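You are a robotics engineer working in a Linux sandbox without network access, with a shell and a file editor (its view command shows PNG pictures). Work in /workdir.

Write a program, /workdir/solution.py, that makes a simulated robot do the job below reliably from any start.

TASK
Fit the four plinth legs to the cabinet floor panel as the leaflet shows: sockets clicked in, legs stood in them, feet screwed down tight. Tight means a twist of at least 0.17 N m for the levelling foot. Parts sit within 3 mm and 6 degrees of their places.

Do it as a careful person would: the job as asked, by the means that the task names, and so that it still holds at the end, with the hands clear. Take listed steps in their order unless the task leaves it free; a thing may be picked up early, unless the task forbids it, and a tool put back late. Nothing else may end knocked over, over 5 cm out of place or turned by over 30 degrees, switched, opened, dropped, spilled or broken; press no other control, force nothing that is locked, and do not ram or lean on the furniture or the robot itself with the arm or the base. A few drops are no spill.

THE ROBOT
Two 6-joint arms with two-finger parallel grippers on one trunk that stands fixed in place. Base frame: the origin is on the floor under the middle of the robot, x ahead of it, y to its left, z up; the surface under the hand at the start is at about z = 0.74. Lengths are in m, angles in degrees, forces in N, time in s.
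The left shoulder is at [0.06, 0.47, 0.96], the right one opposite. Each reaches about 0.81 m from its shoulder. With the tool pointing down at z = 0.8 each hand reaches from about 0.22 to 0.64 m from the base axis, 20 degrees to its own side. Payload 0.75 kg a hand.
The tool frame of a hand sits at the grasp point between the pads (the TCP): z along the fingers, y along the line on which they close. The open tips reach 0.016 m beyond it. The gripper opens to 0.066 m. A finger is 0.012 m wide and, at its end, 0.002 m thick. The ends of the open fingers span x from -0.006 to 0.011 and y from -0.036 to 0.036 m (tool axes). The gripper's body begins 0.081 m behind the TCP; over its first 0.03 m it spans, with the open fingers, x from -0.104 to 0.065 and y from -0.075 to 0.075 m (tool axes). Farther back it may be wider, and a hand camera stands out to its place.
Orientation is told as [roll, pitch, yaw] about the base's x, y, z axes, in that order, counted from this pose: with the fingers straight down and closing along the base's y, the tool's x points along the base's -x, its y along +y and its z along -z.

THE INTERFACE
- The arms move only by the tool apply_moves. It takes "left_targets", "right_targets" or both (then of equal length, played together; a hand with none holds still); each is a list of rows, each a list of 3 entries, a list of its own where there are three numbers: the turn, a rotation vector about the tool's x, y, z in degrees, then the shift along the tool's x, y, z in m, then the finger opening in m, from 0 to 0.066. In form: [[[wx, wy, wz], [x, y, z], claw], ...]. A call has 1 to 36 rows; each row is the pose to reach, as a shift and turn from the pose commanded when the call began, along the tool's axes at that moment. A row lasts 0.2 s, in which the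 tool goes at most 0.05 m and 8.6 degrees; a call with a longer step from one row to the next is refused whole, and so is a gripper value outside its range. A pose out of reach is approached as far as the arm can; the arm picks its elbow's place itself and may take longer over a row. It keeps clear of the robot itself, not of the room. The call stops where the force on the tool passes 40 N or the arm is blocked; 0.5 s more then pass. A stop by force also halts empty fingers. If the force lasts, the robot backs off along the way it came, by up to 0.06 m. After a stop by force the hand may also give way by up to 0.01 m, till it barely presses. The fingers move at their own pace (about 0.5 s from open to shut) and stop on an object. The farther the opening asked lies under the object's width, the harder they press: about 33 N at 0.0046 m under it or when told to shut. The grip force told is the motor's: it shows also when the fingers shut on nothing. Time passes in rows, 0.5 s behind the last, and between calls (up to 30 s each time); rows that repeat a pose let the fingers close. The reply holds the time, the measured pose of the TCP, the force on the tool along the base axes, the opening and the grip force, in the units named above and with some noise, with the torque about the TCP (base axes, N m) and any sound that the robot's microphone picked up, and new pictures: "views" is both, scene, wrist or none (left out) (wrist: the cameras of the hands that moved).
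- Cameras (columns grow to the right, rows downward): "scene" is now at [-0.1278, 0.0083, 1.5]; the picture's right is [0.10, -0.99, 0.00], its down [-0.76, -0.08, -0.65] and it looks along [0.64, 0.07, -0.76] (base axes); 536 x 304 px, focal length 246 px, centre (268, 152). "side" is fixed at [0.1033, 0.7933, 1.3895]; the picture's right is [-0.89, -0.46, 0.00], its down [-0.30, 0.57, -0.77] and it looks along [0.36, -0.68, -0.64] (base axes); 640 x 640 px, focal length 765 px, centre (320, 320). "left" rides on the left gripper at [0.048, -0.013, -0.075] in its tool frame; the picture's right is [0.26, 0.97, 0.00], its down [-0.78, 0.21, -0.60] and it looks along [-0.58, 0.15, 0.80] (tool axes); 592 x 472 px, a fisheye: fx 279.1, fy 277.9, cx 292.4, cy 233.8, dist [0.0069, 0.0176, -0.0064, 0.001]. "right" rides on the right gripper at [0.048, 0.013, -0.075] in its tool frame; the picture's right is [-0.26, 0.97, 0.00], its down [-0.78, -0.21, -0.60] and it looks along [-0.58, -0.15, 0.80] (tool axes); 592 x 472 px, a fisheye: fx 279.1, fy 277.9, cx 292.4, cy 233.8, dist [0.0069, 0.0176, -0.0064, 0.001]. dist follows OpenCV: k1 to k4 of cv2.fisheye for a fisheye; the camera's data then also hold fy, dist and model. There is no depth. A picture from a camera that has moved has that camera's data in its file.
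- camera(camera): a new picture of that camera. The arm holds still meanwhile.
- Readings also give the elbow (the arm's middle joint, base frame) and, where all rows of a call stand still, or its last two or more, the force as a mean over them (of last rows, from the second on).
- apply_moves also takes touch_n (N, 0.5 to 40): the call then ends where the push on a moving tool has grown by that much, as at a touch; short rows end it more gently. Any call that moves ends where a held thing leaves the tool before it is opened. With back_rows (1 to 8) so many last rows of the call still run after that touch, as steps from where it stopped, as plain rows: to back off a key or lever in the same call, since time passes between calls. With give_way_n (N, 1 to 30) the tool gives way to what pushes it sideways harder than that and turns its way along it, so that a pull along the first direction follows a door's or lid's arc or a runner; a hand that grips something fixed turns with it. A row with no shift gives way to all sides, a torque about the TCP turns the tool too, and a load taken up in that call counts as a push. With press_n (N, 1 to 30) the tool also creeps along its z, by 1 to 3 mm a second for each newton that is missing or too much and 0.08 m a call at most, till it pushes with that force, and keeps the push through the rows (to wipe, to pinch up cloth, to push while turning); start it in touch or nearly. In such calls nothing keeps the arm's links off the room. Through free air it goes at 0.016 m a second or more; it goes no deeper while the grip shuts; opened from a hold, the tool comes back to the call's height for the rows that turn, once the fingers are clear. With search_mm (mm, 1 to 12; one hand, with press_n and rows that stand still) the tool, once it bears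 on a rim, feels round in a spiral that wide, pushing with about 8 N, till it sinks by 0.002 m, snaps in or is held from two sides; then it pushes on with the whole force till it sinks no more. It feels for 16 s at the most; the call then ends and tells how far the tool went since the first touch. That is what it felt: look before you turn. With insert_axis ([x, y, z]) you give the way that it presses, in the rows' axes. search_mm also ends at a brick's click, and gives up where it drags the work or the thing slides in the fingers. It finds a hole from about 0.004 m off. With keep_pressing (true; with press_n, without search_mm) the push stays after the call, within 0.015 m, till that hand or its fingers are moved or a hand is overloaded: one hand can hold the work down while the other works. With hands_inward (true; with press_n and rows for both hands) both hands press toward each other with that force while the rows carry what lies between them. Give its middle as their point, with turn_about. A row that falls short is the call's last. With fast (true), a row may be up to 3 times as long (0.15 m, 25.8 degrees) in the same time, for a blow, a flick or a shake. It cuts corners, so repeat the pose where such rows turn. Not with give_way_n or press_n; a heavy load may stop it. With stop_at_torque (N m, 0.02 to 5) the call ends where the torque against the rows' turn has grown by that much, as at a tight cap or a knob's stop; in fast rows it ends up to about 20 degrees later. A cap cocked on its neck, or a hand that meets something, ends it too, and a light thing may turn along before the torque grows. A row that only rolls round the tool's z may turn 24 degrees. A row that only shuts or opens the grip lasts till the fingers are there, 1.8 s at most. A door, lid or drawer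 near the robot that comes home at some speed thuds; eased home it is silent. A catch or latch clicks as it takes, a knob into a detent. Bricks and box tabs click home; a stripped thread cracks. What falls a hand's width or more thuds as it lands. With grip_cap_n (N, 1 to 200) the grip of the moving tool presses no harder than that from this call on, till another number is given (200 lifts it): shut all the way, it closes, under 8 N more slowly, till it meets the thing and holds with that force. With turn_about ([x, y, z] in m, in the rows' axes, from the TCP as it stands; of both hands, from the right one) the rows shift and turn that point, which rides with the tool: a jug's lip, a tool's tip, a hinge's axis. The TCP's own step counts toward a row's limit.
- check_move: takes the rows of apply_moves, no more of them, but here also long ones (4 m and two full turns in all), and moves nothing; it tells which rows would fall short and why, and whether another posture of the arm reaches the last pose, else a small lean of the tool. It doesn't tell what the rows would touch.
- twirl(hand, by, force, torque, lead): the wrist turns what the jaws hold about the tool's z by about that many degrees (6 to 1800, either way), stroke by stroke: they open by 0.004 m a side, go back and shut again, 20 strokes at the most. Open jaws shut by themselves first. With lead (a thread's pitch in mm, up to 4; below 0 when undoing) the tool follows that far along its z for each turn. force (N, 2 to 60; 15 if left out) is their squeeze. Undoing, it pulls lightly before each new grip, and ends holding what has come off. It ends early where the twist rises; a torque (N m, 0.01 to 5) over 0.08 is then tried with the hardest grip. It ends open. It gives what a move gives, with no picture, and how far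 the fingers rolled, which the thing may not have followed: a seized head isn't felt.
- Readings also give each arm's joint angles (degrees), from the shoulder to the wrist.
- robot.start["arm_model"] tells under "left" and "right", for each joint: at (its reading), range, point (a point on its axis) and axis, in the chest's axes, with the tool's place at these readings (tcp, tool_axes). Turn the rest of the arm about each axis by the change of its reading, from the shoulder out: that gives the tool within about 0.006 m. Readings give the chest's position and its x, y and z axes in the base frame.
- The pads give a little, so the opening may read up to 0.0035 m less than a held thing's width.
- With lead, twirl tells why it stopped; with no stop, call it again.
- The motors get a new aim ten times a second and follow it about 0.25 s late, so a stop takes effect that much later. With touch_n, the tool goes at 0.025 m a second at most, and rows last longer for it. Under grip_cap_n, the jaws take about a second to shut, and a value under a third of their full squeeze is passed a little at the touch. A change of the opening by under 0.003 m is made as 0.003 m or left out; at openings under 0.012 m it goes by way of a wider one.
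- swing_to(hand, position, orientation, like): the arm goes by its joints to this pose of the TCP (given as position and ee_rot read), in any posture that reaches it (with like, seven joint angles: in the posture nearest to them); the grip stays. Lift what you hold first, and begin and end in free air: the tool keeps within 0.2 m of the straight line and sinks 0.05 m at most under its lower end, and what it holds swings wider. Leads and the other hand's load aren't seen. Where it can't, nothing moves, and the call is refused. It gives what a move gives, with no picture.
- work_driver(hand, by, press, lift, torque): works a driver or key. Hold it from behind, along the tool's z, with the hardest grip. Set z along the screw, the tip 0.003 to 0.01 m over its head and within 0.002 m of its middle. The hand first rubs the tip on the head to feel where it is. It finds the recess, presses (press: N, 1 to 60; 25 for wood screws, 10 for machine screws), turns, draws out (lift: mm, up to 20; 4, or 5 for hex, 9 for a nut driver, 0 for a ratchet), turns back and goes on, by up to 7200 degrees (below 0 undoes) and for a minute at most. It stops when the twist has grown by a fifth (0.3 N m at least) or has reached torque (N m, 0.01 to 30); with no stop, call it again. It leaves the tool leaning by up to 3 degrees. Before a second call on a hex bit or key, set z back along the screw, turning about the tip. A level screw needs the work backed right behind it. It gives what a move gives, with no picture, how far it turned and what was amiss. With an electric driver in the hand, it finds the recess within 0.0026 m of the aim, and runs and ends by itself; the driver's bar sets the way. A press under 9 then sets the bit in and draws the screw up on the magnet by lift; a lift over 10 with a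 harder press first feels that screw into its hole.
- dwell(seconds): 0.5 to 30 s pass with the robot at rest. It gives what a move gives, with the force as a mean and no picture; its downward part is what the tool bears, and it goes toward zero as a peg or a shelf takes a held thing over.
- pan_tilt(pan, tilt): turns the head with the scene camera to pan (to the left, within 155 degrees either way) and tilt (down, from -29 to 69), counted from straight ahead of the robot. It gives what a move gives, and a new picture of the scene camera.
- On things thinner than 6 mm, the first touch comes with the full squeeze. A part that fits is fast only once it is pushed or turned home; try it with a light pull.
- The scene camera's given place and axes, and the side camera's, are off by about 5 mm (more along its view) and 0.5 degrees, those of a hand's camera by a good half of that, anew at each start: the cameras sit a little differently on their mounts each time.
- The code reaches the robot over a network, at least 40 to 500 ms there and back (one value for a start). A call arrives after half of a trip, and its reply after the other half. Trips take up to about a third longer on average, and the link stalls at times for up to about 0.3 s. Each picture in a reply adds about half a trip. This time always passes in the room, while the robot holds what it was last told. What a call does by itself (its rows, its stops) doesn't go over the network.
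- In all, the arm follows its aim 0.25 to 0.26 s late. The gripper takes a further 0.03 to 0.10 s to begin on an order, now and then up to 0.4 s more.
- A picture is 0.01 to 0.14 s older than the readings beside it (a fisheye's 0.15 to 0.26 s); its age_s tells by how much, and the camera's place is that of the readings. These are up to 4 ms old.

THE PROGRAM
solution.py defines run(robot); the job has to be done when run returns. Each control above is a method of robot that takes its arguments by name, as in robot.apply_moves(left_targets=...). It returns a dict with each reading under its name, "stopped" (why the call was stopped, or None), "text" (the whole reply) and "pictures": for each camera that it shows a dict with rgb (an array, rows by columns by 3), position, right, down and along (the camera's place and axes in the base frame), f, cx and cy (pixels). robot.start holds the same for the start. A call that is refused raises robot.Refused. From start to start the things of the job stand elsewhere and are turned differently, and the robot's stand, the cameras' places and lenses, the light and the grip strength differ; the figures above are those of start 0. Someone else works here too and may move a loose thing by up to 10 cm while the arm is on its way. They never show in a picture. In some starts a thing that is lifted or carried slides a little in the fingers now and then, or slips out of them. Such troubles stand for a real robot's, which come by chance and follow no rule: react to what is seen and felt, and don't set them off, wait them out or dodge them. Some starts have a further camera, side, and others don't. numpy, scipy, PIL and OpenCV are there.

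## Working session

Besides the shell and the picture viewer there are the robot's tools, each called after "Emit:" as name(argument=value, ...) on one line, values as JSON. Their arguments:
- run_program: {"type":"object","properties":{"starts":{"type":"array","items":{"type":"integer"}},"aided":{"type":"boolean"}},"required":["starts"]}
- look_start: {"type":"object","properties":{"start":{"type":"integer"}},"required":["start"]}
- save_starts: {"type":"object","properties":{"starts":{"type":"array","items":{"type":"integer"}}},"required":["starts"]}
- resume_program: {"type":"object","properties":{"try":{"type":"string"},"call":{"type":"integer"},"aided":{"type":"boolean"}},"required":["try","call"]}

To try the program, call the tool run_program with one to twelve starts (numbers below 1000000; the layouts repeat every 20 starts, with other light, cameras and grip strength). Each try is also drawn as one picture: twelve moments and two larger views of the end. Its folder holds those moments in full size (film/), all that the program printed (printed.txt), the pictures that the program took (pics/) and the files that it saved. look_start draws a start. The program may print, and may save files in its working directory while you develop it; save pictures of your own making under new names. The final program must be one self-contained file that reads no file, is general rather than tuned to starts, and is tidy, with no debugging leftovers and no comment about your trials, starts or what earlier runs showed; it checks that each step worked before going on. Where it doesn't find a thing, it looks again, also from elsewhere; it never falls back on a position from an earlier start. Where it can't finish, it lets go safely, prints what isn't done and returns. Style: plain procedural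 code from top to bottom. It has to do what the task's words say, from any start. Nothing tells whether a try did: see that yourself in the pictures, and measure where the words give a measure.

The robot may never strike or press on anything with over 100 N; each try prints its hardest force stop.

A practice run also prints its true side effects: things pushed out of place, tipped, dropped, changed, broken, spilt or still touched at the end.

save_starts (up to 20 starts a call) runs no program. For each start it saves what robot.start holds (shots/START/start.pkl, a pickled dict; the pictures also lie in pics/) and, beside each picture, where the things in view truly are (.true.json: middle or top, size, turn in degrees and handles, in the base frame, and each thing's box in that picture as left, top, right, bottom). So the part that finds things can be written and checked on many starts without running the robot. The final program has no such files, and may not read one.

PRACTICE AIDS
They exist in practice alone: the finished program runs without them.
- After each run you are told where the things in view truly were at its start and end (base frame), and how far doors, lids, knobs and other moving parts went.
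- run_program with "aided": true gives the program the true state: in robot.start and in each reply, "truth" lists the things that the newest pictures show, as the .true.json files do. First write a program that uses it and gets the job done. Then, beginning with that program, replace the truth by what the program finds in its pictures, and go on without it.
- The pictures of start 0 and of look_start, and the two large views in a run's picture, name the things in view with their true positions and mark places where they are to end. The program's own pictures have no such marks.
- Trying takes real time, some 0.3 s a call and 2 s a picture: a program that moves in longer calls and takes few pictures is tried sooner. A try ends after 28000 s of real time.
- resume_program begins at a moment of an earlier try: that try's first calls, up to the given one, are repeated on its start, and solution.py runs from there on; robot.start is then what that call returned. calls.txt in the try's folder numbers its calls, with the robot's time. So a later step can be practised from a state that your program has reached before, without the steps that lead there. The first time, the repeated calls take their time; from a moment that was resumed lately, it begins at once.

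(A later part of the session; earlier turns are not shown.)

```bash
cd /workdir && md5sum solution.py tmp/dev_061/solution.py && grep -c check_move runs/061_start*/calls.txt runs/062_start*/calls.txt; wc -l runs/062_start*/calls.txt; for d in runs/062_start* runs/061_start*; do echo "== $d"; tail -n 3 $d/printed.txt; done; wc -l solution.py; grep -n "open(\|truth\|pickle\|imwrite" solution.py
```

```text
5ae00ac3af1da9d92e05544c45c682b2  solution.py
5ae00ac3af1da9d92e05544c45c682b2  tmp/dev_061/solution.py
runs/061_start300/calls.txt:0
runs/061_start301/calls.txt:0
runs/061_start302/calls.txt:0
runs/061_start303/calls.txt:0
runs/061_start304/calls.txt:0
runs/061_start305/calls.txt:0
runs/061_start306/calls.txt:0
runs/061_start307/calls.txt:0
runs/061_start308/calls.txt:0
runs/061_start309/calls.txt:0
runs/062_start310/calls.txt:0
runs/062_start311/calls.txt:0
runs/062_start312/calls.txt:0
runs/062_start313/calls.txt:0
runs/062_start314/calls.txt:0
runs/062_start315/calls.txt:0
runs/062_start316/calls.txt:0
runs/062_start317/calls.txt:0
runs/062_start318/calls.txt:0
runs/062_start319/calls.txt:0
   855 runs/062_start310/calls.txt
   919 runs/062_start311/calls.txt
   872 runs/062_start312/calls.txt
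   882 runs/062_start313/calls.txt
   886 runs/062_start314/calls.txt
   867 runs/062_start315/calls.txt
   898 runs/062_start316/calls.txt
   871 runs/062_start317/calls.txt
   891 runs/062_start318/calls.txt
   890 runs/062_start319/calls.txt
  8831 total
== runs/062_start310
Done: four sockets are clicked in, four legs stand in them and four feet are tight.
== runs/062_start311
Done: four sockets are clicked in, four legs stand in them and four feet are tight.
== runs/062_start312
Done: four sockets are clicked in, four legs stand in them and four feet are tight.
== runs/062_start313
Done: four sockets are clicked in, four legs stand in them and four feet are tight.
== runs/062_start314
Done: four sockets are clicked in, four legs stand in them and four feet are tight.
== runs/062_start315
Done: four sockets are clicked in, four legs stand in them and four feet are tight.
== runs/062_start316
Done: four sockets are clicked in, four legs stand in them and four feet are tight.
== runs/062_start317
Done: four sockets are clicked in, four legs stand in them and four feet are tight.
== runs/062_start318
Done: four sockets are clicked in, four legs stand in them and four feet are tight.
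== runs/062_start319
Done: four sockets are clicked in, four legs stand in them and four feet are tight.
== runs/061_start300
Done: four sockets are clicked in, four legs stand in them and four feet are tight.
== runs/061_start301
Done: four sockets are clicked in, four legs stand in them and four feet are tight.
== runs/061_start302
Done: four sockets are clicked in, four legs stand in them and four feet are tight.
== runs/061_start303
Done: four sockets are clicked in, four legs stand in them and four feet are tight.
== runs/061_start304
Done: four sockets are clicked in, four legs stand in them and four feet are tight.
== runs/061_start305
Done: four sockets are clicked in, four legs stand in them and four feet are tight.
== runs/061_start306
Done: four sockets are clicked in, four legs stand in them and four feet are tight.
== runs/061_start307
Done: four sockets are clicked in, four legs stand in them and four feet are tight.
== runs/061_start308
Done: four sockets are clicked in, four legs stand in them and four feet are tight.
== runs/061_start309
Done: four sockets are clicked in, four legs stand in them and four feet are tight.
1489 solution.py
```

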